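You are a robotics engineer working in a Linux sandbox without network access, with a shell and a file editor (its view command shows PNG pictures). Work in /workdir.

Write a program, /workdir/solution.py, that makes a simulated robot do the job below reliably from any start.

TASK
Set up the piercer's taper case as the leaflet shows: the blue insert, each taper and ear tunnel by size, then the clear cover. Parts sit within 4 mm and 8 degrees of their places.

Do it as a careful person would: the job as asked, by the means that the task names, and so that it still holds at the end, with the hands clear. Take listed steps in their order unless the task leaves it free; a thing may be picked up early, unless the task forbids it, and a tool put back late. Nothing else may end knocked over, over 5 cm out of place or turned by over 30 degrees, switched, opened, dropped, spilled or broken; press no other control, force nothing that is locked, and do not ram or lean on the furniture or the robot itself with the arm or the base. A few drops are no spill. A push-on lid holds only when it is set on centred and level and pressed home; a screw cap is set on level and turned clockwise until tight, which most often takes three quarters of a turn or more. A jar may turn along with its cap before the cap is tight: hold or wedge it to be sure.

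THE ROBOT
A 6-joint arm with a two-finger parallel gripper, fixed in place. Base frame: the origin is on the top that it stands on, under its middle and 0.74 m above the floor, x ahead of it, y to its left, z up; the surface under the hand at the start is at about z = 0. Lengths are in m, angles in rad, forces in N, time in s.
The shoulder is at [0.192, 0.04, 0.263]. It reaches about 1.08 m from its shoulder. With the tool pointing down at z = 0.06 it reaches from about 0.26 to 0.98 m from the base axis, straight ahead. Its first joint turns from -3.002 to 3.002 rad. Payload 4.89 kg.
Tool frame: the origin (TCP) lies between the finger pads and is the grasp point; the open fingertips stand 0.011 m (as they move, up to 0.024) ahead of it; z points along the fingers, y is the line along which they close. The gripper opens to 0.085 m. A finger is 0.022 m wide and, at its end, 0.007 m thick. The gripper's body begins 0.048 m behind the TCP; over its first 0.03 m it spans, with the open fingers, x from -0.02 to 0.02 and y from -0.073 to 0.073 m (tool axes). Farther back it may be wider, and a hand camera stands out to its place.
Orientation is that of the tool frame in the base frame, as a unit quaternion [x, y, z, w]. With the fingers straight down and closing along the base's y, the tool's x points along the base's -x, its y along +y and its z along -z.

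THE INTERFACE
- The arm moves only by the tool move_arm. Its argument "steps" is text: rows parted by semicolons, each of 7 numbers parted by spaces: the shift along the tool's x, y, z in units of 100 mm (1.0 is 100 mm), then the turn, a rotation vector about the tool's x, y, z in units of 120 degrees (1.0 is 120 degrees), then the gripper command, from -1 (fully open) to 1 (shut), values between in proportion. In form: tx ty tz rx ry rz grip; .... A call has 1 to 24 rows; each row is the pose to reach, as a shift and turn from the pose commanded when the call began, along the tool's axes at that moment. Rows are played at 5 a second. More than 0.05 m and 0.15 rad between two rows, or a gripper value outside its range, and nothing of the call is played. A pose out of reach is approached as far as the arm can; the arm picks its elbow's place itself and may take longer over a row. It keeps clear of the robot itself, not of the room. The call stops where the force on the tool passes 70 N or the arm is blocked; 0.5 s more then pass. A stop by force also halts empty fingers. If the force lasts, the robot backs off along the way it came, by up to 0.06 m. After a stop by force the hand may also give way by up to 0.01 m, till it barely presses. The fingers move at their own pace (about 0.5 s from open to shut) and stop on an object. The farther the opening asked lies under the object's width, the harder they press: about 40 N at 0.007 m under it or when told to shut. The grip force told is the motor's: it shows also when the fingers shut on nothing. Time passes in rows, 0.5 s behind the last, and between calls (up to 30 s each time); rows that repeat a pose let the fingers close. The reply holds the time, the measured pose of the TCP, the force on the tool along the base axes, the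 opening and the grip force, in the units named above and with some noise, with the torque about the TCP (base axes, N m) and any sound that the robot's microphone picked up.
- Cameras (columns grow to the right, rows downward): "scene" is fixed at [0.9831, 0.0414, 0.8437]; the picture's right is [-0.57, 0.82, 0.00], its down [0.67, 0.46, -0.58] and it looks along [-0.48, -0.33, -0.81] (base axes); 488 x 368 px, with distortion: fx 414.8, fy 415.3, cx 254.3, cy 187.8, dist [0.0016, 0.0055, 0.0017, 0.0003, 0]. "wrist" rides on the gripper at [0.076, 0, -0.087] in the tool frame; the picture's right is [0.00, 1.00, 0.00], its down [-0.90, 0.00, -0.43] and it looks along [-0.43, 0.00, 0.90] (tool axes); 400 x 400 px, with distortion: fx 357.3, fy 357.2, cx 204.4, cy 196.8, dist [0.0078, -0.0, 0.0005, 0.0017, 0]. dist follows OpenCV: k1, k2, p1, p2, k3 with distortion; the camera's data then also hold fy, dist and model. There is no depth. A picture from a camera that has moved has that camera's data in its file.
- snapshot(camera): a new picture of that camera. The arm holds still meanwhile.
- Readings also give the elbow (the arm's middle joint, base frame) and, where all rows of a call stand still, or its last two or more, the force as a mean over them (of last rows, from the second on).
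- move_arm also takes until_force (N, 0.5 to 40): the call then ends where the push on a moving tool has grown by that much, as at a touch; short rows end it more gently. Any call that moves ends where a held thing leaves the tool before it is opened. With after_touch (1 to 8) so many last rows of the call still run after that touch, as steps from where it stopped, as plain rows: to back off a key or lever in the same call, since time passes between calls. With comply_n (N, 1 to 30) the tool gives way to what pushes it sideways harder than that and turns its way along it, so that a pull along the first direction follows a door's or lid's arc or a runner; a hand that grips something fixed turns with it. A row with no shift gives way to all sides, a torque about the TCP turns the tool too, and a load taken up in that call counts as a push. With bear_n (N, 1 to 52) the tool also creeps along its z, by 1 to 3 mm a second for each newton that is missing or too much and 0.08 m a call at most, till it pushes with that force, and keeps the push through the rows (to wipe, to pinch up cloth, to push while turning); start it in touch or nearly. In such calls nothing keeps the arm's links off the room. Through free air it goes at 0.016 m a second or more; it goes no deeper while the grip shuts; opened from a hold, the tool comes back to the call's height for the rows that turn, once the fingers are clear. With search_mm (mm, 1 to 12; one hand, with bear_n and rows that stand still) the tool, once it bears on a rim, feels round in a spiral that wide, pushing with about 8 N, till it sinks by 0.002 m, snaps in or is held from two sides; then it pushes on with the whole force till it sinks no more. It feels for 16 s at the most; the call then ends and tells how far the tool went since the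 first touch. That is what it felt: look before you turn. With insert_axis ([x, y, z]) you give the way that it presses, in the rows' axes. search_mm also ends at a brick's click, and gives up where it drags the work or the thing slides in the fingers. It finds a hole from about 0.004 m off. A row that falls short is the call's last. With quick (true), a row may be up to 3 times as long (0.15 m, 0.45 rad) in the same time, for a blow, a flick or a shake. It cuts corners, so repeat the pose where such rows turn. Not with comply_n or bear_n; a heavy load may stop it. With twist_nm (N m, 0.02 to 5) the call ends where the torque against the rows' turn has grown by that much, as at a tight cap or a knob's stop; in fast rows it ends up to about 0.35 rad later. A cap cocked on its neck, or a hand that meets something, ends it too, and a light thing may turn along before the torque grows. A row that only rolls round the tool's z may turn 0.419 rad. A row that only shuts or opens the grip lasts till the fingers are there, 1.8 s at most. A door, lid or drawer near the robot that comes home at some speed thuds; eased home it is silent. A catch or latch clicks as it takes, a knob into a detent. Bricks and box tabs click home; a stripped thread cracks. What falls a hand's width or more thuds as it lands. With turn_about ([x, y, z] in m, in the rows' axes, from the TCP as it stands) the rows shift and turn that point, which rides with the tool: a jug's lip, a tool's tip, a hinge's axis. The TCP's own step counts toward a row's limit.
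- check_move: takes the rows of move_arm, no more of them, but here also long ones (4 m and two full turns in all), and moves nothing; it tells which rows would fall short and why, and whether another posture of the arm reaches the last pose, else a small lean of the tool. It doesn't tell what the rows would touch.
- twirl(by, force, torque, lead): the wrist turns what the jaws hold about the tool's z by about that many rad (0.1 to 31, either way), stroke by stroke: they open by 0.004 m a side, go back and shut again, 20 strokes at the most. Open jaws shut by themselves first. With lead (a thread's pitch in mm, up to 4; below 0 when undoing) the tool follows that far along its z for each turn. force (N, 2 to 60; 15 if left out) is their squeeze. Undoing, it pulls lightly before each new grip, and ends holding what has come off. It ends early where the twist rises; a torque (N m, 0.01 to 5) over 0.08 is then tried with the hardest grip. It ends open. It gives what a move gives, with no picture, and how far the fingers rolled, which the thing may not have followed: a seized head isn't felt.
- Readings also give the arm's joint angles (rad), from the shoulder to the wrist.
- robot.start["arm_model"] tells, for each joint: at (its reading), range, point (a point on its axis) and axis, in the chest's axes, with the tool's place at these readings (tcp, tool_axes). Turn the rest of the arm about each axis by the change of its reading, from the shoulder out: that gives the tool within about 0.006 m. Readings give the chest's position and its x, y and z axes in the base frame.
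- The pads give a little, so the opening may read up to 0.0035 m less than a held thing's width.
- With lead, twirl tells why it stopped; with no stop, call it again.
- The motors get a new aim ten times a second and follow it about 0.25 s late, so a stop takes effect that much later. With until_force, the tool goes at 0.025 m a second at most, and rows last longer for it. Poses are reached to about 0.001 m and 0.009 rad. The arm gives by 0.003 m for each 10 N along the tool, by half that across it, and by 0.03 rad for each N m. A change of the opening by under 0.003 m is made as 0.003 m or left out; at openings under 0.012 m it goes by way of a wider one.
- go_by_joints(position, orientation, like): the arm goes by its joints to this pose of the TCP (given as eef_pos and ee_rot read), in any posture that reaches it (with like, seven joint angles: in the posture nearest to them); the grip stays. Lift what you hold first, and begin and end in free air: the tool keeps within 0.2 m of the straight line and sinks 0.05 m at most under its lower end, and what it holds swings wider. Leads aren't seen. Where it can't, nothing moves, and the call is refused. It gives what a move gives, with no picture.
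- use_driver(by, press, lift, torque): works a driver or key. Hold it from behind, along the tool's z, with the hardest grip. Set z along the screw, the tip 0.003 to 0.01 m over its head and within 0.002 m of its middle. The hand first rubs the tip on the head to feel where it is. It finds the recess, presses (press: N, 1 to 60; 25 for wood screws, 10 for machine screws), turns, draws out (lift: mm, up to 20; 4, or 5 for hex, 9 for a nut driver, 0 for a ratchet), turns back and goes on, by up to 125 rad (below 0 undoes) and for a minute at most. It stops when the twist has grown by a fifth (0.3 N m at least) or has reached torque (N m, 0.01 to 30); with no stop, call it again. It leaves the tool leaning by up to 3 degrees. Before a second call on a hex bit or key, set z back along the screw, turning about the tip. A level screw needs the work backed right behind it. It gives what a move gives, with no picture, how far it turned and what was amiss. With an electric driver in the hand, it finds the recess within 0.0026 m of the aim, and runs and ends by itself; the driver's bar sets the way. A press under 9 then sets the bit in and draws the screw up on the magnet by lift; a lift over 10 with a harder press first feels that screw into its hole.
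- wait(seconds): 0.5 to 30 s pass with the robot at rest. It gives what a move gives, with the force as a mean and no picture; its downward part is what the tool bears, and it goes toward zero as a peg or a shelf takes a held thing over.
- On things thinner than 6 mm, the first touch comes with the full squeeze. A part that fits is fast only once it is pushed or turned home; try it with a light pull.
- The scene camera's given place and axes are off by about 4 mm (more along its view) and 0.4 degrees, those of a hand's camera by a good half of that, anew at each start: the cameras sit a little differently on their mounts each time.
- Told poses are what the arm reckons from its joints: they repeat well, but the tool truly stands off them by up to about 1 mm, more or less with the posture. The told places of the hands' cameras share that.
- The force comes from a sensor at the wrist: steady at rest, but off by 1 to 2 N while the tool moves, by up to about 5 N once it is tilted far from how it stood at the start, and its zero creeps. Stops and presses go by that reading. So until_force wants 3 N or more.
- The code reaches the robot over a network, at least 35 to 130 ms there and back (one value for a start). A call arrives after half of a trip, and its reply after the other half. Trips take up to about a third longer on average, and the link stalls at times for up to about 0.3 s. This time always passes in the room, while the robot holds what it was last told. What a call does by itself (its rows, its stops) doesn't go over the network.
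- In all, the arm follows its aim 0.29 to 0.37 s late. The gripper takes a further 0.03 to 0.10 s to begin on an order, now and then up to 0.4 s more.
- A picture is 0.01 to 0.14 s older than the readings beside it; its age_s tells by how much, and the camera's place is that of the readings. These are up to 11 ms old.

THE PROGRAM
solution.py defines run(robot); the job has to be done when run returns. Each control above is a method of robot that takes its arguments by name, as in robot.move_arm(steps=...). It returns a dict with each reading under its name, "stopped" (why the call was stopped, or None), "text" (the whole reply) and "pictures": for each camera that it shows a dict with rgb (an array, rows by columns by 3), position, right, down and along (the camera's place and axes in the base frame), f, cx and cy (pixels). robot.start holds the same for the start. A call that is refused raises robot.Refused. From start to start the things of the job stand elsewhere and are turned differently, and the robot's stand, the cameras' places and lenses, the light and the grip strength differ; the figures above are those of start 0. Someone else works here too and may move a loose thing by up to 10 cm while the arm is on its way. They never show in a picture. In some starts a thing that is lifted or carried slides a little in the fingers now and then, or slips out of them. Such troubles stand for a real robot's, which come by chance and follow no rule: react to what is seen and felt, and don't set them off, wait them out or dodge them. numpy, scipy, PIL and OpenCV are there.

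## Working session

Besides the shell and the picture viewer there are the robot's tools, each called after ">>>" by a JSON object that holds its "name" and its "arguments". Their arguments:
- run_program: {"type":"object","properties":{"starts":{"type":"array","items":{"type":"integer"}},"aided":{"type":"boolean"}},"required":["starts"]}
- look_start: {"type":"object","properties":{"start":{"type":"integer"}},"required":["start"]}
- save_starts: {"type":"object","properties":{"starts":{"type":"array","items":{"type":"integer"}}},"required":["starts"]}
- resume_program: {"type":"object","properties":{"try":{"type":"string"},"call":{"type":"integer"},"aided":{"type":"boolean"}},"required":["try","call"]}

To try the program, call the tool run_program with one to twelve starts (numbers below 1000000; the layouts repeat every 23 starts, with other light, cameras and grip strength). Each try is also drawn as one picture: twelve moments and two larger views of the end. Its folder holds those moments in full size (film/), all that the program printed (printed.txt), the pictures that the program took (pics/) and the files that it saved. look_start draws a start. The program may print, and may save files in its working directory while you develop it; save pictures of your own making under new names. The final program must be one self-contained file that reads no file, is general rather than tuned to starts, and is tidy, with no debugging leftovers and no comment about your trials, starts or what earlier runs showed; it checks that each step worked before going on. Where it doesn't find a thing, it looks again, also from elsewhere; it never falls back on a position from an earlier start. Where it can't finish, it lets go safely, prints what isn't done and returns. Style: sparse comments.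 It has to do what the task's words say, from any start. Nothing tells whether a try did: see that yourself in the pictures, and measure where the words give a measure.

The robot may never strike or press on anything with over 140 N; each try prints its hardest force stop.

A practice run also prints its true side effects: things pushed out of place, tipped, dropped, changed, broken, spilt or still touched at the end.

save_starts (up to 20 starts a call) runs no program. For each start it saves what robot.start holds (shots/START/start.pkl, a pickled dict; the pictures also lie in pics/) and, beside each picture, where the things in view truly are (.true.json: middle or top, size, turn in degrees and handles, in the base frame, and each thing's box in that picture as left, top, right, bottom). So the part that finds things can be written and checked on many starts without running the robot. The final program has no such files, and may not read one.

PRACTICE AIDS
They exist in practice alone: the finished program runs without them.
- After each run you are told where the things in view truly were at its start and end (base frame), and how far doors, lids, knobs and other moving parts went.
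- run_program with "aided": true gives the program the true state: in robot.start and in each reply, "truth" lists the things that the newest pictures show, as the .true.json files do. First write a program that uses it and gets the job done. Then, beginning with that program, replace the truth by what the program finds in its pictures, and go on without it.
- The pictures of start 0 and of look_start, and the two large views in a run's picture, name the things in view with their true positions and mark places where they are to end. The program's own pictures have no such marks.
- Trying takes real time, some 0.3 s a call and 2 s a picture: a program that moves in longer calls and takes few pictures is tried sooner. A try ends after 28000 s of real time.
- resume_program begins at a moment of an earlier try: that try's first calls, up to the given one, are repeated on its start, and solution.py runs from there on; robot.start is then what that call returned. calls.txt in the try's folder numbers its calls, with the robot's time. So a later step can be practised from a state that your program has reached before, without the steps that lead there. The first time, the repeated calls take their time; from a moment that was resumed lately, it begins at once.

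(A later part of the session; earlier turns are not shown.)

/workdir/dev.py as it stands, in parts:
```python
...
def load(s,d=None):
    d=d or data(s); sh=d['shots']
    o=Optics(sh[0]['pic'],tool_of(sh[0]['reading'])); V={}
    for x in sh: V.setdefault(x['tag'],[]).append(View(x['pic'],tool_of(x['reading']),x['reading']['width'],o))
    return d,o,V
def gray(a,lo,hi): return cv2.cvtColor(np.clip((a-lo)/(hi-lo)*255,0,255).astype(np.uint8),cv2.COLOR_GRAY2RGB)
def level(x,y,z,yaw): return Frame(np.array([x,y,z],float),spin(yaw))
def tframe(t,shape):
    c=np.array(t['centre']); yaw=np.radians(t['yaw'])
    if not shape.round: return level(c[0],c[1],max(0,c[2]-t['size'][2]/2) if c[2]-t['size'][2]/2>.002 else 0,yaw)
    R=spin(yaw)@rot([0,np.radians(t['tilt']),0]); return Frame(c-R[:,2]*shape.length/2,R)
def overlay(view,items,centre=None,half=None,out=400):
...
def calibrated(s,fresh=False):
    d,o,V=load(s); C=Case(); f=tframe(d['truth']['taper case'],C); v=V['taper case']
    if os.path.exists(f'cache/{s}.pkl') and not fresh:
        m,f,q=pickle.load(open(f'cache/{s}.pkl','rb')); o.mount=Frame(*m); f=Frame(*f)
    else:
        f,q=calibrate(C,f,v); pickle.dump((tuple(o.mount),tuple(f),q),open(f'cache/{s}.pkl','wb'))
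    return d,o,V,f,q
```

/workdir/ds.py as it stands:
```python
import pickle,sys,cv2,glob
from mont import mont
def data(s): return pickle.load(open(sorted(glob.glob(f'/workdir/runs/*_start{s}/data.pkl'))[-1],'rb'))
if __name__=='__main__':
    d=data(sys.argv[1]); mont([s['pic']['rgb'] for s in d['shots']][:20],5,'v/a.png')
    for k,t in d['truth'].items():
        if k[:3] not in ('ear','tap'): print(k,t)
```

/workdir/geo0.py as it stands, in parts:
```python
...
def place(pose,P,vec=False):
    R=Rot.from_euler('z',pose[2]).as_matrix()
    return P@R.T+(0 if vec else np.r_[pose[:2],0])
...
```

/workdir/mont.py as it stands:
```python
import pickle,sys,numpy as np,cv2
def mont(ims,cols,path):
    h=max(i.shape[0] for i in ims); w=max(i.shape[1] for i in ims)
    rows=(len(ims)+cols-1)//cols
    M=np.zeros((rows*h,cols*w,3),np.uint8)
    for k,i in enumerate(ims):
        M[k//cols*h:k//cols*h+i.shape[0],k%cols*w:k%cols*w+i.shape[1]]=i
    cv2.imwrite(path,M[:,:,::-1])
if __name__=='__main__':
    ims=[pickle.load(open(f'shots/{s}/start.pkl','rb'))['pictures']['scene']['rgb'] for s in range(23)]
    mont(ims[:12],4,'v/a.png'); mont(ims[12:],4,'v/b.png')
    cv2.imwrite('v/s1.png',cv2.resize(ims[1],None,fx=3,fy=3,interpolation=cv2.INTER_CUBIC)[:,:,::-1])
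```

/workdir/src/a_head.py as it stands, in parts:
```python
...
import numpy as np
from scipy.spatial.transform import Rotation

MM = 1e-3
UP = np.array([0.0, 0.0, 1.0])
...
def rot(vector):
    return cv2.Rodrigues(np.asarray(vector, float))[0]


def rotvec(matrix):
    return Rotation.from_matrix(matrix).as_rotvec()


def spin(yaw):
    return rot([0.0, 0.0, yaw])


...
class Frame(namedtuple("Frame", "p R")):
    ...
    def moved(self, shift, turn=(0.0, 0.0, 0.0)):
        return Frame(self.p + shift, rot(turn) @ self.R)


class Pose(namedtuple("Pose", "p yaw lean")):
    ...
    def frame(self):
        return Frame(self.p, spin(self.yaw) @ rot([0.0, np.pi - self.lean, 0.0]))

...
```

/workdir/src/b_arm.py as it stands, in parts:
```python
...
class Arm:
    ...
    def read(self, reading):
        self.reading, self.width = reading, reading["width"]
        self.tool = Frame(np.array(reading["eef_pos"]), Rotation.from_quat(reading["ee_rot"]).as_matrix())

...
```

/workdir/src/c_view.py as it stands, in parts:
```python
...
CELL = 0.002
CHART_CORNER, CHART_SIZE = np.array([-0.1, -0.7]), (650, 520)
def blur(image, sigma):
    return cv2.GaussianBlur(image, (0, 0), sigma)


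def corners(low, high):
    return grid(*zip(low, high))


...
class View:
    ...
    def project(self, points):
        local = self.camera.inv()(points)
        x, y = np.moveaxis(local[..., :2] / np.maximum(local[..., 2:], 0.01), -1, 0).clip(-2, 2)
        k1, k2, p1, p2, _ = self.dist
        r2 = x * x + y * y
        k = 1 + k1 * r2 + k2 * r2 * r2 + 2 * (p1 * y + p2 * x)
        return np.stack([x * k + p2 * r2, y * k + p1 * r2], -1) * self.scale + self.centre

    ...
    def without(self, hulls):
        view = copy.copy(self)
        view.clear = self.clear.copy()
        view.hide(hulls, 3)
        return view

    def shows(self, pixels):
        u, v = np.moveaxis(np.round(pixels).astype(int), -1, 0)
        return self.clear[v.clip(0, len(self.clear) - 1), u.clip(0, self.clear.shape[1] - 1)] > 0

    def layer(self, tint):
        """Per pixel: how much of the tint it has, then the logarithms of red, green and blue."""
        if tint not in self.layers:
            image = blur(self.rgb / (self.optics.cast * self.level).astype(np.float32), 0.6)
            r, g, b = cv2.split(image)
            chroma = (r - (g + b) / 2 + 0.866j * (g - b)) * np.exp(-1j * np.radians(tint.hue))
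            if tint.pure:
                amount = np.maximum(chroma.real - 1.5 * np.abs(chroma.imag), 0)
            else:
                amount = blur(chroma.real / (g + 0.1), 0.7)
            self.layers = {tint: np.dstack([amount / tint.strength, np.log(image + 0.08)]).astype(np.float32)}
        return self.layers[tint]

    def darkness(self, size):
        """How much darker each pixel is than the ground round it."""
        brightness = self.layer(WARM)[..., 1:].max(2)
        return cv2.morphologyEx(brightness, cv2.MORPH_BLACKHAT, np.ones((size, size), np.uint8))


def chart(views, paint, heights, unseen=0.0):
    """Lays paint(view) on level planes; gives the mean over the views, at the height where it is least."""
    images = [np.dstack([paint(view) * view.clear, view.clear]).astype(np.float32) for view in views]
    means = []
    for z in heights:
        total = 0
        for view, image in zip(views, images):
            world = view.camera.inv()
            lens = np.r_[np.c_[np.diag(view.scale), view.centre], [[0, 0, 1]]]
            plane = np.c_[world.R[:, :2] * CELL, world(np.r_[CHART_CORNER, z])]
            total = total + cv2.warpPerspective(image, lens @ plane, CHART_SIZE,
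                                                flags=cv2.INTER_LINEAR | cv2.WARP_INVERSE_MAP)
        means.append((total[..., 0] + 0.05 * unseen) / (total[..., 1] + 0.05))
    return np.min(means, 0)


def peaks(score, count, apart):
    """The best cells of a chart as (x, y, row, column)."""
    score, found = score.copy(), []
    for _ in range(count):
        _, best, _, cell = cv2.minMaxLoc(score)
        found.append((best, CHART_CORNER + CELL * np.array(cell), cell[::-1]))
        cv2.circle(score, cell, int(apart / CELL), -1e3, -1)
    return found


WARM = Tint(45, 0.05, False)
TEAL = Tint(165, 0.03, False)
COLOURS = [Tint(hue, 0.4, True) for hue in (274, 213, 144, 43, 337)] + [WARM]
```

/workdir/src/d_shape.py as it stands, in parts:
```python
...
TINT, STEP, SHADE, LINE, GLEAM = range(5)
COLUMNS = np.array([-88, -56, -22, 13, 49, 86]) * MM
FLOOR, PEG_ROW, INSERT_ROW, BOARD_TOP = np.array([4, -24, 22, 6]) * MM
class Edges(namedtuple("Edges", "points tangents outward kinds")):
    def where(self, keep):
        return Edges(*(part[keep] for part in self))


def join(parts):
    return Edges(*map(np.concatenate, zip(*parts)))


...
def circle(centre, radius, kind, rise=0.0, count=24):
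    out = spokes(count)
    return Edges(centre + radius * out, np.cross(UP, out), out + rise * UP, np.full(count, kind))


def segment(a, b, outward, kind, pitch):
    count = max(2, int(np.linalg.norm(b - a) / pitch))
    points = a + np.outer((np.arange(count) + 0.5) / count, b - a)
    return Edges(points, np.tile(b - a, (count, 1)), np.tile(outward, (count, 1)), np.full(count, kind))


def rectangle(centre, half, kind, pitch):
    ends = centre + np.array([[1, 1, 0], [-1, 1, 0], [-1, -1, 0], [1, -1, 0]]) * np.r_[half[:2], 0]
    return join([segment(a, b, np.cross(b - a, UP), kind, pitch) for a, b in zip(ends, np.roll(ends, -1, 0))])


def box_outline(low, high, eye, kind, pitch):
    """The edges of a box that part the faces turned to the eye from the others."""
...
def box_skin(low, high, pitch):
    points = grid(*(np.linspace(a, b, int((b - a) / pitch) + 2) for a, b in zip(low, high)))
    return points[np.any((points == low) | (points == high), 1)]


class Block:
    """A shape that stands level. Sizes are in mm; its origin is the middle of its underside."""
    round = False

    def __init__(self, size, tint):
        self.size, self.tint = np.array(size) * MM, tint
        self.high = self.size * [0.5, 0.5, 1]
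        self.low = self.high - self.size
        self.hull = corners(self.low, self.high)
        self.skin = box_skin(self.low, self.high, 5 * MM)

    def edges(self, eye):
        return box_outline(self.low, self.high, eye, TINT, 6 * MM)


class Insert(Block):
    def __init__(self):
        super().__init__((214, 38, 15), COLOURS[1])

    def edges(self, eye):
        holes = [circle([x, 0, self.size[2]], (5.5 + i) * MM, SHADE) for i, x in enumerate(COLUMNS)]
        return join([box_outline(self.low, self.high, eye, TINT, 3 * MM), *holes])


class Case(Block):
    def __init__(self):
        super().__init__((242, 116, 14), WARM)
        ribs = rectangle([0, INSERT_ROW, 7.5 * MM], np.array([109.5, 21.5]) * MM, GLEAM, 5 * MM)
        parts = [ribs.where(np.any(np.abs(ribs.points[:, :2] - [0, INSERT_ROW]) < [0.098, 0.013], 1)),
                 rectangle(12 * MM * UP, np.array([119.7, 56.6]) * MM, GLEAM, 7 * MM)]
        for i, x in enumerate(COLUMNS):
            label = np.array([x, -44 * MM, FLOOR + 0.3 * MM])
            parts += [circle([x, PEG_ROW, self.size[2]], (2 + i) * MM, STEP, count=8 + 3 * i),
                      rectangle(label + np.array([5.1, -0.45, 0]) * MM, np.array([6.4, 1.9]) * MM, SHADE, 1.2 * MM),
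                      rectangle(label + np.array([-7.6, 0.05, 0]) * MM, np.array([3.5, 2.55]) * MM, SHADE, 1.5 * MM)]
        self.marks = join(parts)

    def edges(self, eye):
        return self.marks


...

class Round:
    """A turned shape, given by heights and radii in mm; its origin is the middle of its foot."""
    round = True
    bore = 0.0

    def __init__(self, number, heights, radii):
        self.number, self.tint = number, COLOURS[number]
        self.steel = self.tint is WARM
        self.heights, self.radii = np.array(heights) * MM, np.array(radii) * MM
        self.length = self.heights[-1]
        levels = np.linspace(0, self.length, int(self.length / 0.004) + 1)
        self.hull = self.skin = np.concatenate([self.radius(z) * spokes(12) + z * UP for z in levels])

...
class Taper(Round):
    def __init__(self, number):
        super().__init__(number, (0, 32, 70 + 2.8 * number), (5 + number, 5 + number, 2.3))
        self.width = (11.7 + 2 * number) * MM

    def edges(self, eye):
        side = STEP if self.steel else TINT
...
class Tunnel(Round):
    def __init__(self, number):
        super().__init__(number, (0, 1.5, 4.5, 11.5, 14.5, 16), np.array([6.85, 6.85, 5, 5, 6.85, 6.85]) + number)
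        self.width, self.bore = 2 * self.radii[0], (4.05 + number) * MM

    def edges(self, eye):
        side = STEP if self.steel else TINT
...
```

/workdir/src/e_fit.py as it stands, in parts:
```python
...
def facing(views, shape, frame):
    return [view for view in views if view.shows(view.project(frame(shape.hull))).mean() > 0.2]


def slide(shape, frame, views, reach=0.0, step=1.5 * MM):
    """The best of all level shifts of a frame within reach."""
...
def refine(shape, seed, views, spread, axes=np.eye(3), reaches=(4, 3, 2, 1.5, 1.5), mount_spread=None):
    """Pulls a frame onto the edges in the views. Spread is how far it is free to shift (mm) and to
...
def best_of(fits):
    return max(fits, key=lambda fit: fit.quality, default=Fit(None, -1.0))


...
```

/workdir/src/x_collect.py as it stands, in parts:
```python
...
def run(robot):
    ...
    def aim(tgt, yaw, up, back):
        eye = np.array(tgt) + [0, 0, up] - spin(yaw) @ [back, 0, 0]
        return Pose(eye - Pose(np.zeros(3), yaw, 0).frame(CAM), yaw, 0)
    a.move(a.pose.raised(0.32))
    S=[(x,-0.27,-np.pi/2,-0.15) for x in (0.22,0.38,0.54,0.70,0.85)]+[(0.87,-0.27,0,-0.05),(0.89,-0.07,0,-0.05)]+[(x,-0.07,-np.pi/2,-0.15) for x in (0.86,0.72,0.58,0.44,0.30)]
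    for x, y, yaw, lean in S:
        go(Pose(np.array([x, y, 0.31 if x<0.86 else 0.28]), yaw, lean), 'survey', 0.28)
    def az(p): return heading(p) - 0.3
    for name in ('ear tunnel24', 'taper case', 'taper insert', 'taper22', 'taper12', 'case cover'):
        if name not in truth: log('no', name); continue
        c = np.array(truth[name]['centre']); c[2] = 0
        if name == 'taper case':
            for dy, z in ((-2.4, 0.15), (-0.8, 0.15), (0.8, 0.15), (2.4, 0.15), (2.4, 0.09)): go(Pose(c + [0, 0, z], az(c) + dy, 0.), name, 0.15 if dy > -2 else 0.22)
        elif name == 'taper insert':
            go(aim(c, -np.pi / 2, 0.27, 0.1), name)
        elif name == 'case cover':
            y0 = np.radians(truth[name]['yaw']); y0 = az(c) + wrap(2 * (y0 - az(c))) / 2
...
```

View /workdir/v/a.png

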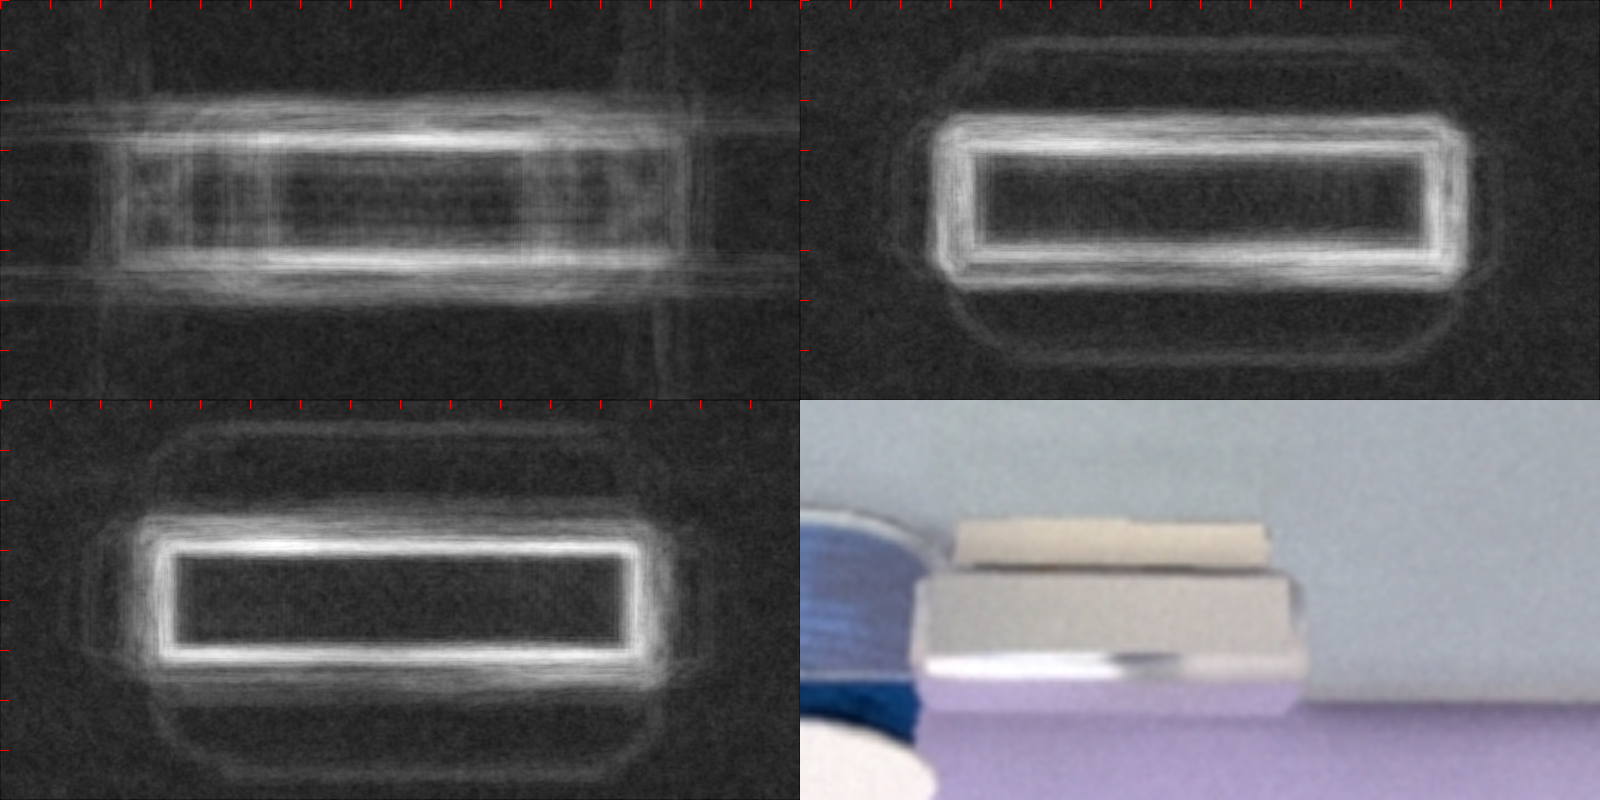

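```bash
cd /workdir
python3 - <<'E'
s=open('src/d_shape.py').read()
a=s.index("class Block"); b=s.index("class Round")
s=s[:a]+'''class Block:
    """A shape that stands level. Sizes are in mm; its origin is the middle of its underside."""
    round = False
    turns = np.radians(np.arange(0, 180, 3))

    def __init__(self, size, tint, faint=0.0):
        self.size, self.tint, self.faint = np.array(size) * MM, tint, faint
        self.high = self.size * [0.5, 0.5, 1]
        self.low = self.high - self.size
        self.hull = corners(self.low, self.high)
        self.skin = box_skin(self.low, self.high, 5 * MM)

    def edges(self, eye):
        return box_outline(self.low, self.high, eye, TINT, 6 * MM)

    def chart(self, views):
        return chart(views, lambda view: (view.layer(self.tint)[..., 0] - self.faint).clip(0, 1.5), (0, self.size[2]))

    def pattern(self, points):
        """What the chart should and should not show round the origin."""
        outside = np.max(np.abs(points) - self.high[:2], -1)
        return outside < 0, (outside > 0) & (outside < 12 * MM)


class Insert(Block):
    turns = np.radians(np.arange(0, 360, 3))

    def __init__(self):
        super().__init__((214, 38, 15), COLOURS[1])
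        self.width = self.size[1]

    def edges(self, eye):
        holes = [circle([x, 0, self.size[2]], (5.5 + i) * MM, SHADE) for i, x in enumerate(COLUMNS)]
        return join([box_outline(self.low, self.high, eye, TINT, 4 * MM), *holes])


class Case(Block):
    turns = Insert.turns

    def __init__(self):
        super().__init__((242, 116, 14), WARM)
        ribs = rectangle([0, INSERT_ROW, 7.5 * MM], np.array([109.5, 21.5]) * MM, GLEAM, 5 * MM)
        parts = [ribs.where(np.any(np.abs(ribs.points[:, :2] - [0, INSERT_ROW]) < [0.098, 0.013], 1)),
                 rectangle(12 * MM * UP, np.array([119.7, 56.6]) * MM, GLEAM, 7 * MM)]
        walls = self.skin[np.any(np.abs(self.skin[:, :2]) == self.high[:2], 1) | (self.skin[:, 2] == 0)]
        skin = [walls.clip([-1, -1, FLOOR], 1), parts[0].points]
        for i, x in enumerate(COLUMNS):
            label = np.array([x, -44 * MM, FLOOR + 0.3 * MM])
            peg = circle([x, PEG_ROW, self.size[2]], (2 + i) * MM, STEP, count=8 + 3 * i)
            letters = rectangle(label + np.array([5.1, -0.45, 0]) * MM, np.array([6.4, 1.9]) * MM, SHADE, 1.2 * MM)
            digits = rectangle(label + np.array([-7.6, 0.05, 0]) * MM, np.array([3.5, 2.55]) * MM, SHADE, 1.5 * MM)
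            parts += [peg, letters, digits]
            skin.append(peg.points)
        self.marks, self.skin = join(parts), np.concatenate(skin)

    def edges(self, eye):
        return self.marks

    def chart(self, views):
        return chart(views, lambda view: view.darkness(7).clip(0, 0.3), [7 * MM])

    def pattern(self, points):
        gap = KDTree(self.marks.points[:, :2]).query(points)[0]
        return gap < 4 * MM, (gap > 6 * MM) & (gap < 20 * MM)


class Cover(Block):
    def __init__(self):
        super().__init__((233, 107, 90), TEAL, 0.5)
        self.width = 16 * MM
        handle = np.array([[-26, -8, 90], [26, 8, 116]]) * MM
        self.hull = np.r_[self.hull, corners(*handle)]
        self.skin = np.r_[self.skin, box_skin(*handle, 5 * MM)]

    def edges(self, eye):
        handle = rectangle(116 * MM * UP, np.array([23.5, 5.5]) * MM, STEP, 1.2 * MM)
        return join([super().edges(eye), handle])


class Leaflet(Block):
    """It stands like a tent, with the printed side toward its -y."""
    turns = Insert.turns

    def __init__(self):
        super().__init__((420, 193, 265), WARM, 0.5)
        skin = box_skin(self.low, self.high, 12 * MM)
        self.hull, self.skin = (np.c_[p[:, 0], p[:, 1] * (1 - p[:, 2] / self.size[2]), p[:, 2]] for p in (self.hull, skin))

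    def edges(self, eye):
        feet, ridge = self.hull[[0, 4]], self.hull[[1, 5]]
        sides = [segment(a, b, a * [1, 0, 0], TINT, 8 * MM) for a, b in zip(feet, ridge)]
        return join([segment(*feet, feet.mean(0), TINT, 8 * MM), *sides])

    def chart(self, views):
        return chart(views, lambda view: (view.layer(WARM)[..., 0] - self.faint).clip(0, 0.7), [0])

    def pattern(self, points):
        front = points[..., 1] < self.low[1] + 0.08
        return [part & front for part in super().pattern(points)]


'''+s[b:]
s=s.replace('''        self.width = (11.7 + 2 * number) * MM
''','''        self.width = (11.7 + 2 * number) * MM
        self.middle = 24 * MM
''').replace('''self.bore = 2 * self.radii[0], (4.05 + number) * MM
''','''self.bore = 2 * self.radii[0], (4.05 + number) * MM
        self.middle = self.length / 2
''')
open('src/d_shape.py','w').write(s)
s=open('src/a_head.py').read()
s=s.replace("from scipy.spatial.transform","from scipy.spatial import KDTree\nfrom scipy.spatial.transform")
open('src/a_head.py','w').write(s)
s=open('src/c_view.py').read()
s=s.replace("heights, unseen=0.0)","heights)").replace("(total[..., 0] + 0.05 * unseen) /","total[..., 0] /")
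a=s.index("def peaks"); b=s.index("WARM = ")
s=s[:a]+'''def peaks(score, count, apart):
    """The best cells of a chart, as their places and their indices."""
    score = score.copy()
    for _ in range(count):
        cell = cv2.minMaxLoc(score)[3]
        yield CHART_CORNER + CELL * np.array(cell), cell[::-1]
        cv2.circle(score, cell, int(apart / CELL), -1e3, -1)


'''+s[b:]
open('src/c_view.py','w').write(s)
E
cat > src/f_find.py <<'E'
# ---------------------------------------------------------------- finding things

LEVEL = np.array([1, 1, 0, 0, 0, 1])


def standing(place, z, yaw=0.0):
    return Frame(np.r_[place[:2], z], spin(yaw))


def tilt(frame):
    return np.arccos(np.clip(frame.R[2, 2], -1, 1))


def block_seeds(shape, views, count):
    """Where the shape's pattern matches the chart best."""
    image = shape.chart(views)
    half = int((np.hypot(*shape.high[:2]) + 0.02) / CELL)
    steps = np.arange(-half, half + 1) * CELL
    wanted, unwanted = shape.pattern(np.dstack(np.meshgrid(steps, steps)))
    pattern = blur((wanted / wanted.sum() - unwanted / unwanted.sum()).astype(np.float32), 0.8)
    best, yaws = np.full_like(image, -1), np.zeros_like(image)
    for yaw in shape.turns:
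        turned = cv2.warpAffine(pattern, cv2.getRotationMatrix2D((half, half), -np.degrees(yaw), 1), pattern.shape)
        score = cv2.filter2D(image, -1, turned, borderType=cv2.BORDER_CONSTANT)
        yaws[score > best] = yaw
        best = np.maximum(best, score)
    return [standing(place, 0, yaws[cell]) for place, cell in peaks(best, count, 0.03)]


def settle_block(shape, seed, views, reach, turns=(0,)):
    views = facing(views, shape, seed)
    rough = best_of(slide(shape, seed.moved(0, np.radians(turn) * UP), views, reach) for turn in turns)
    return refine(shape, rough.frame, views, 3 * LEVEL)


def find_block(shape, views):
    seeds = block_seeds(shape, views, 3)
    if isinstance(shape, Insert):
        seeds += [seed.moved(0, np.pi * UP) for seed in seeds]
    return best_of(settle_block(shape, seed, views, 6 * MM, (-1.5, 0, 1.5)) for seed in seeds)


def round_seeds(shape, views, lying):
    """Spots of the shape's colour, or dark spots for the steel ones."""
    height = shape.width / 2 if lying else shape.middle + 3 * MM
    if shape.steel:
        size = 7 if isinstance(shape, Taper) else 21
        image = chart(views, lambda view: view.darkness(size).clip(0, 0.6), [height])
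    else:
        image = chart(views, lambda view: view.layer(shape.tint)[..., 0].clip(0, 1), [height])
    radius = shape.width / 2 / CELL
    score = blur(image, 0.7 * radius) - blur(image, 2 * radius)
    return [place for place, cell in peaks(score, 14 if shape.steel else 5, 0.015) if score[cell] > 0.005]


def resting(shape, place, floor, lean=0.0, yaw=0.0):
    """The shape with its middle over a place, leaning that much toward yaw, and touching the floor."""
    R = spin(yaw) @ rot([0, lean, 0])
    return Frame(np.r_[place[:2] - shape.middle * R[:2, 2], floor - (shape.hull @ R[2]).min()], R)


def settle_round(shape, place, views, floors, reach, lying):
    if isinstance(shape, Taper):
        leans = [(np.pi / 2, yaw) for yaw in np.arange(32) * np.pi / 16] if lying else [(0, 0)]
    elif lying:
        leans = [(np.pi / 2, yaw) for yaw in np.arange(8) * np.pi / 8]
    else:
        leans = [(0, 0)] + [(0.4, yaw) for yaw in np.arange(6) * np.pi / 3]
    seeds = [resting(shape, place, floor, *lean) for floor in floors for lean in leans]
    views = facing(views, shape, seeds[0])
    rough = sorted((slide(shape, seed, views, reach) for seed in seeds), key=lambda fit: -fit.quality)
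    spread = (3, 3, 3, 8, 8, 8)
    return best_of(refine(shape, fit.frame, views, spread, reaches=(3, 2, 2, 1.5, 1.5)) for fit in rough[:3])


E
cat > t1.py <<'E'
from dev import *
SH={'taper case':Case(),'leaflet':Leaflet(),'taper insert':Insert(),'drip board':Block((160,104,6),WARM,1.5),'drying rack':Block((172,116,6),WARM,0.4),'case cover':Cover()}
for s in S:
    d,o,V=load(s); t0=time.time()
    g=block_seeds(SH['taper case'],V['survey'],3); t=tframe(d['truth']['taper case'],SH['taper case'])
    print(s,'raw case',[(np.round(np.linalg.norm(x.p-t.p)*1e3,1),round(np.degrees(rotvec(x.R@t.R.T)[2]),1),round(settle_block(SH['taper case'],x,V['survey'],.006,(-1.5,0,1.5)).quality,2)) for x in g].__repr__().replace('np.float64',''))
    d,o,V,f,q=calibrated(s); v=V['survey']; out=''
    for n,sh in SH.items():
        g,q=find_block(sh,v); t=tframe(d['truth'][n],sh)
        out+=' %s q%.2f %.1fmm %.1f |'%(n.split()[-1],q,np.linalg.norm(g.p-t.p)*1e3,np.degrees(rotvec(g.R@t.R.T)[2]))
        if n in('leaflet','taper insert','drip board'): v=[w.without([g(sh.hull)]) for w in v]
    print('   ',out,round(time.time()-t0))
E
python3 t1.py
```

```text
46 raw case [((1.0), (-0.0), (0.64)), ((267.8), (-171.0), (0.21)), ((34.4), (-0.0), (0.43))]
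     case q0.69 1.5mm 0.3 | leaflet q0.00 17.0mm 179.5 | insert q0.93 1.1mm 0.4 | board q0.81 0.7mm 0.2 | rack q0.72 0.9mm 179.7 | cover q0.11 304.9mm -97.7 | 14
47 raw case [((2.2), (0.0), (0.44)), ((30.1), (0.0), (0.26)), ((37.1), (0.0), (0.34))]
     case q0.45 1.0mm 0.5 | leaflet q0.00 72.1mm -176.5 | insert q0.92 1.1mm -0.4 | board q0.83 0.5mm -179.8 | rack q0.60 1.2mm -179.6 | cover q0.62 0.9mm 0.2 | 13
50 raw case [((3.2), (-1.0), (0.37)), ((33.0), (-1.0), (0.25)), ((35.0), (-1.0), (0.24))]
     case q0.48 1.3mm -0.2 | leaflet q0.00 19.4mm -3.5 | insert q0.91 1.0mm -0.3 | board q0.90 0.6mm -0.2 | rack q0.70 0.3mm 179.9 | cover q0.56 1.0mm -0.1 | 13
51 raw case [((2.0), (-1.0), (0.57)), ((34.1), (-1.0), (0.38)), ((35.4), (-1.0), (0.38))]
     case q0.55 2.1mm 0.2 | leaflet q0.00 16.1mm -177.5 | insert q0.91 1.8mm -0.2 | board q0.83 3.0mm 179.5 | rack q0.73 1.4mm -179.2 | cover q0.62 2.0mm 0.1 | 13
55 raw case [((3.2), (1.0), (0.2)), ((31.9), (1.0), (0.17)), ((33.6), (1.0), (0.14))]
     case q0.61 0.5mm -0.0 | leaflet q0.00 21.3mm 178.5 | insert q0.90 1.4mm -0.3 | board q0.92 0.5mm 0.1 | rack q0.63 0.8mm -0.6 | cover q0.63 0.6mm -0.1 | 13
58 raw case [((7.6), (1.0), (0.4)), ((29.0), (1.0), (0.31)), ((38.9), (1.0), (0.31))]
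     case q0.57 0.7mm -0.3 | leaflet q0.00 28.2mm 171.5 | insert q0.94 1.3mm 0.5 | board q0.93 1.1mm -179.7 | rack q0.49 1.7mm 179.9 | cover q0.44 1.7mm -179.8 | 13
61 raw case [((8.5), (1.0), (0.42)), ((350.6), (-95.0), (0.15)), ((38.2), (1.0), (0.32))]
     case q0.42 0.1mm 0.5 | leaflet q0.00 68.5mm -179.5 | insert q0.87 0.4mm 0.2 | board q0.86 0.7mm -179.9 | rack q0.52 0.6mm -0.6 | cover q0.40 1.0mm 0.3 | 13
62 raw case [((6.7), (-1.0), (0.48)), ((35.5), (-1.0), (0.34)), ((33.5), (-1.0), (0.34))]
     case q0.53 2.5mm 0.4 | leaflet q0.00 6.3mm -1.5 | insert q0.91 1.7mm -0.5 | board q0.82 1.8mm 0.1 | rack q0.49 2.8mm -0.2 | cover q0.65 1.6mm -0.3 | 13
64 raw case [((7.0), (2.0), (0.47)), ((309.6), (-10.0), (0.06)), ((27.1), (2.0), (0.32))]
     case q0.55 0.8mm 0.3 | leaflet q0.00 17.9mm -172.5 | insert q0.92 0.4mm -0.1 | board q0.77 0.6mm 0.4 | rack q0.43 2.2mm 180.0 | cover q0.57 0.6mm -179.6 | 14
66 raw case [((5.1), (-1.0), (0.33)), ((35.0), (-1.0), (0.24)), ((34.2), (-1.0), (0.21))]
     case q0.58 0.4mm 0.4 | leaflet q0.00 30.5mm 174.5 | insert q0.93 0.8mm 0.2 | board q0.92 0.4mm -0.4 | rack q0.77 0.9mm -0.4 | cover q0.20 307.2mm -99.8 | 13
```

```bash
cd /workdir && python3 - <<'E'
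s=open('src/e_fit.py').read()
s=s.replace("view.shows(view.project(frame(shape.hull))).mean() > 0.2","view.shows(view.project(frame(shape.skin[::7]))).mean() > 0.15")
open('src/e_fit.py','w').write(s)
E
cat > t1.py <<'E'
from dev import *
SH={'leaflet':Leaflet(),'taper insert':Insert(),'drip board':Block((160,104,6),WARM,1.5),'case cover':Cover()}
ims=[]
for s in S:
    d,o,V,f,q=calibrated(s); v=V['survey']; out=''
    for n,sh in SH.items():
        g,q=find_block(sh,v); t=tframe(d['truth'][n],sh)
        out+=' %s q%.2f %.1fmm %.1f |'%(n.split()[-1],q,np.linalg.norm(g.p-t.p)*1e3,np.degrees(rotvec(g.R@t.R.T)[2]))
        if s in (46,66,61) and n in ('leaflet','case cover'): ims.append(gray(sh.chart(v),0,1.5)[::-1])
        if n in('leaflet','taper insert','drip board'): v=[w.without([g(sh.hull)]) for w in v]
    print(s,out)
mont(ims,3,'v/a.png')
E
python3 t1.py
```

```text
46  leaflet q0.01 25.3mm 179.5 | insert q0.93 1.1mm 0.4 | board q0.81 0.7mm 0.2 | cover q0.20 308.9mm -94.5 |
47  leaflet q0.16 78.8mm -179.5 | insert q0.92 1.1mm -0.4 | board q0.83 0.5mm -179.8 | cover q0.62 0.7mm 0.2 |
50  leaflet q0.68 14.9mm -0.4 | insert q0.91 1.0mm -0.3 | board q0.90 0.6mm -0.2 | cover q0.56 1.0mm -0.1 |
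51  leaflet q0.04 40.6mm -177.8 | insert q0.91 1.8mm -0.2 | board q0.83 3.0mm 179.5 | cover q0.60 2.1mm 0.0 |
55  leaflet q0.04 25.0mm 178.7 | insert q0.90 1.4mm -0.3 | board q0.92 0.5mm 0.1 | cover q0.64 0.7mm 0.0 |
58  leaflet q0.07 31.2mm 171.2 | insert q0.94 1.3mm 0.5 | board q0.93 1.1mm -179.7 | cover q0.48 1.9mm -179.9 |
61  leaflet q0.11 24.3mm -179.8 | insert q0.87 0.4mm 0.2 | board q0.86 0.7mm -180.0 | cover q0.40 1.0mm 0.3 |
62  leaflet q0.41 36.5mm 0.3 | insert q0.91 1.7mm -0.5 | board q0.82 1.8mm 0.1 | cover q0.65 1.3mm -0.3 |
64  leaflet q0.03 23.2mm -174.6 | insert q0.92 0.4mm -0.1 | board q0.76 0.7mm 0.4 | cover q0.58 0.8mm -179.6 |
66  leaflet q0.04 17.7mm 177.4 | insert q0.93 0.8mm 0.2 | board q0.92 0.4mm -0.4 | cover q0.20 307.2mm -99.8 |
```

View /workdir/v/a.png

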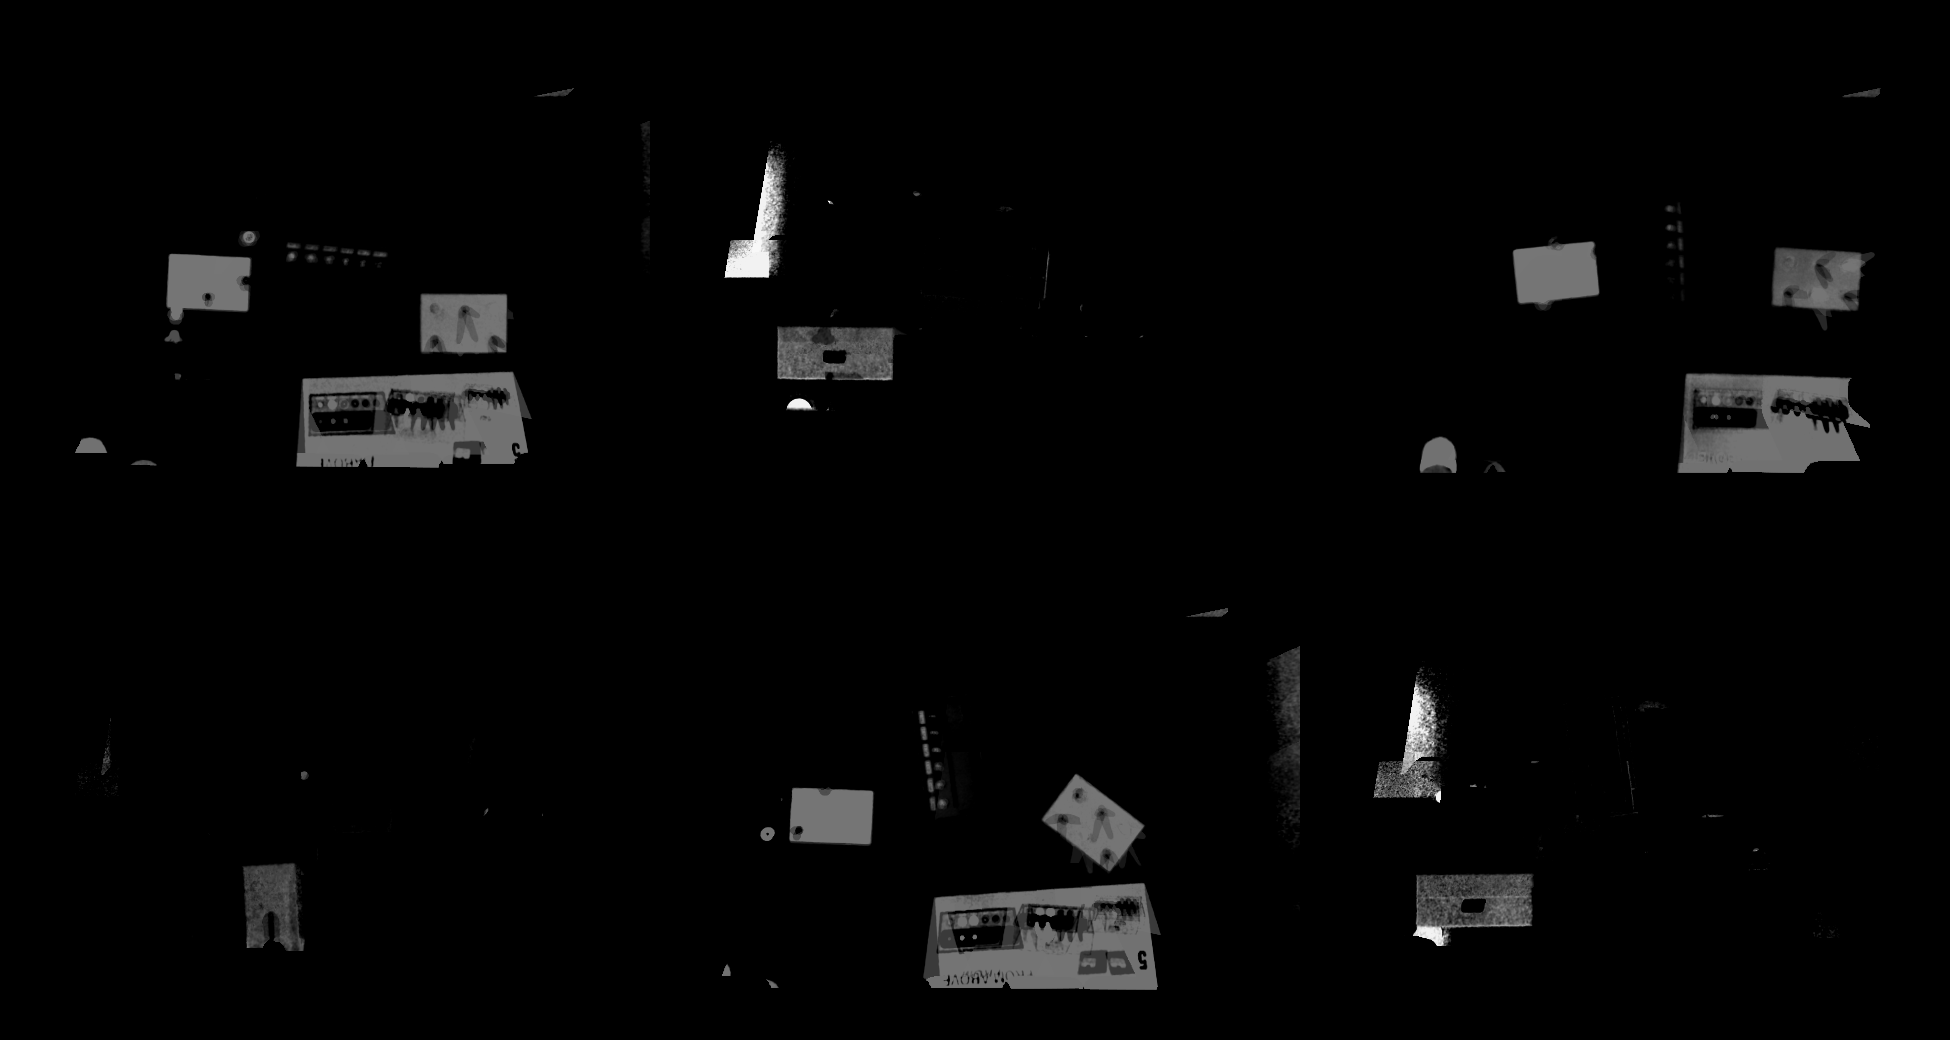

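```bash
cd /workdir && python3 - <<'E'
s=open('src/c_view.py').read()
s=s.replace("amount = blur(chroma.real / (g + 0.1), 0.7)","amount = blur(chroma.real * g / (g * g + 0.2), 0.7)")
open('src/c_view.py','w').write(s)
s=open('src/d_shape.py').read()
s=s.replace("""        return chart(views, lambda view: (view.layer(self.tint)[..., 0] - self.faint).clip(0, 1.5), (0, self.size[2]))
""","""        return chart(views, self.paint, (0, self.size[2]))

    def paint(self, view):
        return (view.layer(self.tint)[..., 0] - self.faint).clip(-0.4, 0.4)
""")
s=s.replace("tint, faint=0.0)","tint, faint)").replace("COLOURS[1])","COLOURS[1], 0.7)").replace("(242, 116, 14), WARM)","(242, 116, 14), WARM, 0)").replace("TEAL, 0.5","TEAL, 0.6").replace("WARM, 0.5)","WARM, 0.6)")
s=s.replace("""        return chart(views, lambda view: view.darkness(7).clip(0, 0.3), [7 * MM])""","""        return chart(views, lambda view: view.darkness(7).clip(0, 0.3), [7 * MM])""")
s=s.replace("chart(views, lambda view: (view.layer(WARM)[..., 0] - self.faint).clip(0, 0.7), [0])","chart(views, self.paint, [0])").replace("self.low[1] + 0.08","self.low[1] + 0.03")
open('src/d_shape.py','w').write(s)
s=open('src/f_find.py').read()
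s=s.replace("np.full_like(image, -1)","np.full_like(image, -9)")
open('src/f_find.py','w').write(s)
E
cat > t1.py <<'E'
from dev import *
SH={'leaflet':Leaflet(),'taper insert':Insert(),'drip board':Block((160,104,6),WARM,1.8),'drying rack':Block((172,116,6),WARM,0.6),'case cover':Cover()}
ims=[]
for s in S:
    d,o,V,f,q=calibrated(s); v=V['survey']; out=''
    for n,sh in SH.items():
        g,q=find_block(sh,v); t=tframe(d['truth'][n],sh)
        out+=' %s q%.2f %s %.1f |'%(n.split()[-1],q,np.round((g.p-t.p)[:2]*1e3),np.degrees(rotvec(g.R@t.R.T)[2]))
        if s in (46,66,61) and n in ('leaflet',): ims+=[overlay(w,[(sh,g)]) for w in (v[2],v[4],v[5],V['case cover'][0])]
        if n in('leaflet','taper insert','drip board'): v=[w.without([g(sh.hull)]) for w in v]
    print(s,out)
mont(ims,4,'v/a.png')
E
python3 t1.py
```

```text
46  leaflet q0.70 [-1. -2.] -0.1 | insert q0.93 [-1.  0.] 0.4 | board q0.81 [-1.  0.] 0.2 | rack q0.71 [-0.  1.] 179.8 | cover q0.66 [-0.  0.] -179.6 |
47  leaflet q0.62 [ 1. -1.] 0.6 | insert q0.92 [1. 1.] -0.4 | board q0.87 [-0.  1.] -179.9 | rack q0.60 [-0.  1.] -179.6 | cover q0.60 [ 1. -0.] 0.2 |
50  leaflet q0.69 [-1. -3.] -0.4 | insert q0.91 [ 0. -1.] -0.3 | board q0.90 [ 0. -1.] -0.3 | rack q0.67 [-0. -0.] 179.9 | cover q0.53 [ 0. -1.] -0.1 |
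51  leaflet q0.61 [-32.  -2.] -0.1 | insert q0.91 [-0. -2.] -0.2 | board q0.85 [-3. -1.] 179.5 | rack q0.71 [ 0. -1.] -179.2 | cover q0.57 [-1. -2.] 0.0 |
55  leaflet q0.48 [-34.  -2.] 0.2 | insert q0.90 [-1. -1.] -0.4 | board q0.91 [-1.  0.] 0.1 | rack q0.62 [-1. -0.] -0.5 | cover q0.61 [-0. -1.] 0.0 |
58  leaflet q0.57 [ 4. -1.] 0.2 | insert q0.94 [ 1. -0.] 0.5 | board q0.93 [ 1. -1.] -179.7 | rack q0.51 [ 1. -1.] 179.9 | cover q0.46 [ 1. -2.] -179.9 |
61  leaflet q0.42 [ 3. -1.] 0.2 | insert q0.87 [-0. -0.] 0.2 | board q0.85 [0. 0.] -180.0 | rack q0.52 [0. 0.] -0.6 | cover q0.38 [-0. -1.] 0.3 |
62  leaflet q0.38 [28.  1.] 0.3 | insert q0.91 [1. 1.] -0.5 | board q0.84 [1. 1.] 0.1 | rack q0.49 [1. 2.] -0.2 | cover q0.62 [1. 1.] -0.3 |
64  leaflet q0.46 [-38.   6.] -0.0 | insert q0.92 [-0.  0.] -0.1 | board q0.81 [1. 0.] 0.3 | rack q0.44 [-1.  1.] 180.0 | cover q0.55 [ 1. -0.] -179.6 |
66  leaflet q0.75 [-0. -3.] -0.2 | insert q0.93 [ 0. -1.] 0.2 | board q0.92 [ 0. -0.] -0.4 | rack q0.75 [ 1. -1.] -0.4 | cover q0.55 [ 0. -1.] 179.9 |
```

View /workdir/v/a.png

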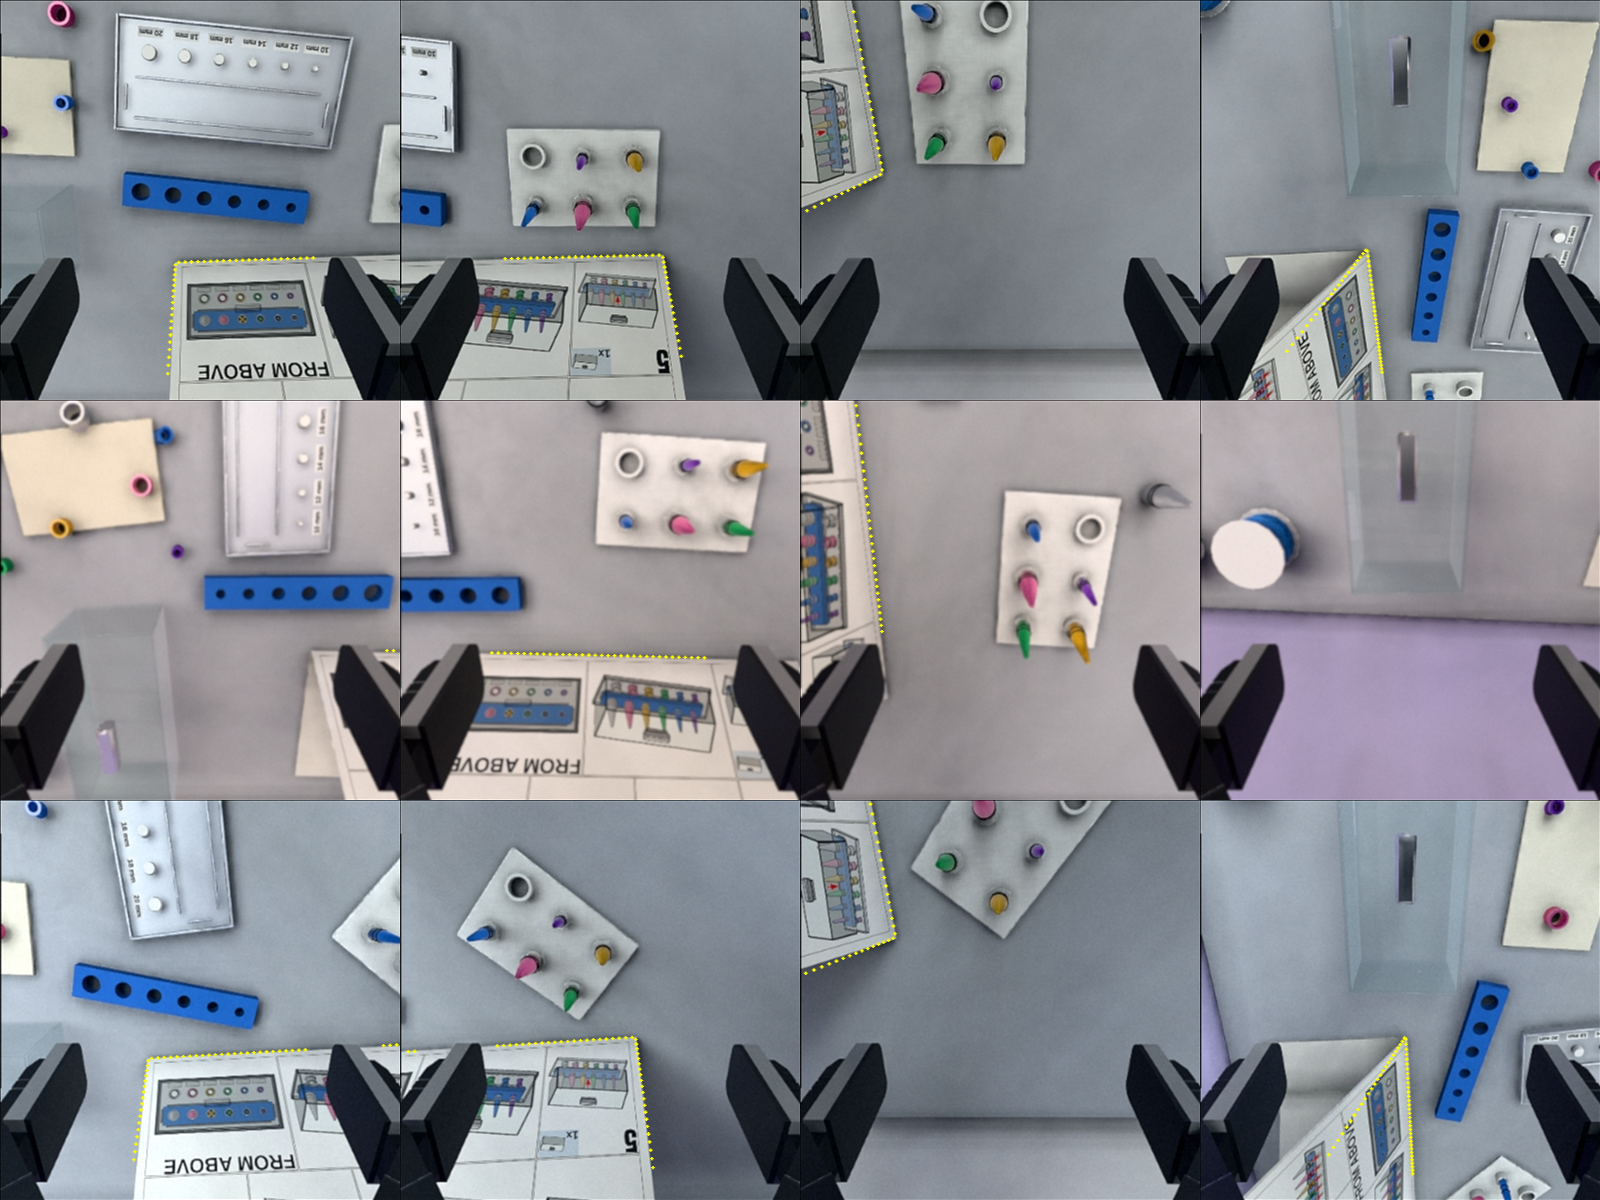

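```bash
cd /workdir && cat > t1.py <<'E'
from dev import *
D={s:calibrated(s) for s in S}
for apex in (0,10,20,30,40,50,60):
    L=Leaflet(); L.hull=L.hull+np.outer(L.hull[:,2]/.265,[0,apex*MM,0]); Q=[];E=[]
    for s in S:
        d,o,V,f,q=D[s]; t=tframe(d['truth']['leaflet'],L)
        g,q=refine(L,t,V['survey']+V['case cover']+V['taper insert'],(3,3,0,0,0,2)); Q.append(q); E.append(t.R.T@(g.p-t.p)*1e3)
    print(apex,np.mean(Q),np.mean(E,0),np.std(E,0))
E
python3 t1.py
```

```text
0 0.5594894854358314 [-0.22  1.54  0.  ] [0.99 1.36 0.  ]
10 0.569524215719603 [-0.08  1.54  0.  ] [0.94 1.35 0.  ]
20 0.5740727284832579 [0.12 1.54 0.  ] [0.8  1.35 0.  ]
30 0.5748715861851929 [0.27 1.54 0.  ] [0.73 1.35 0.  ]
40 0.5743527556596424 [0.27 1.53 0.  ] [0.79 1.35 0.  ]
50 0.5664451113298744 [0.07 1.55 0.  ] [1.25 1.35 0.  ]
60 0.5623673829289753 [0.07 1.55 0.  ] [1.61 1.35 0.  ]
```

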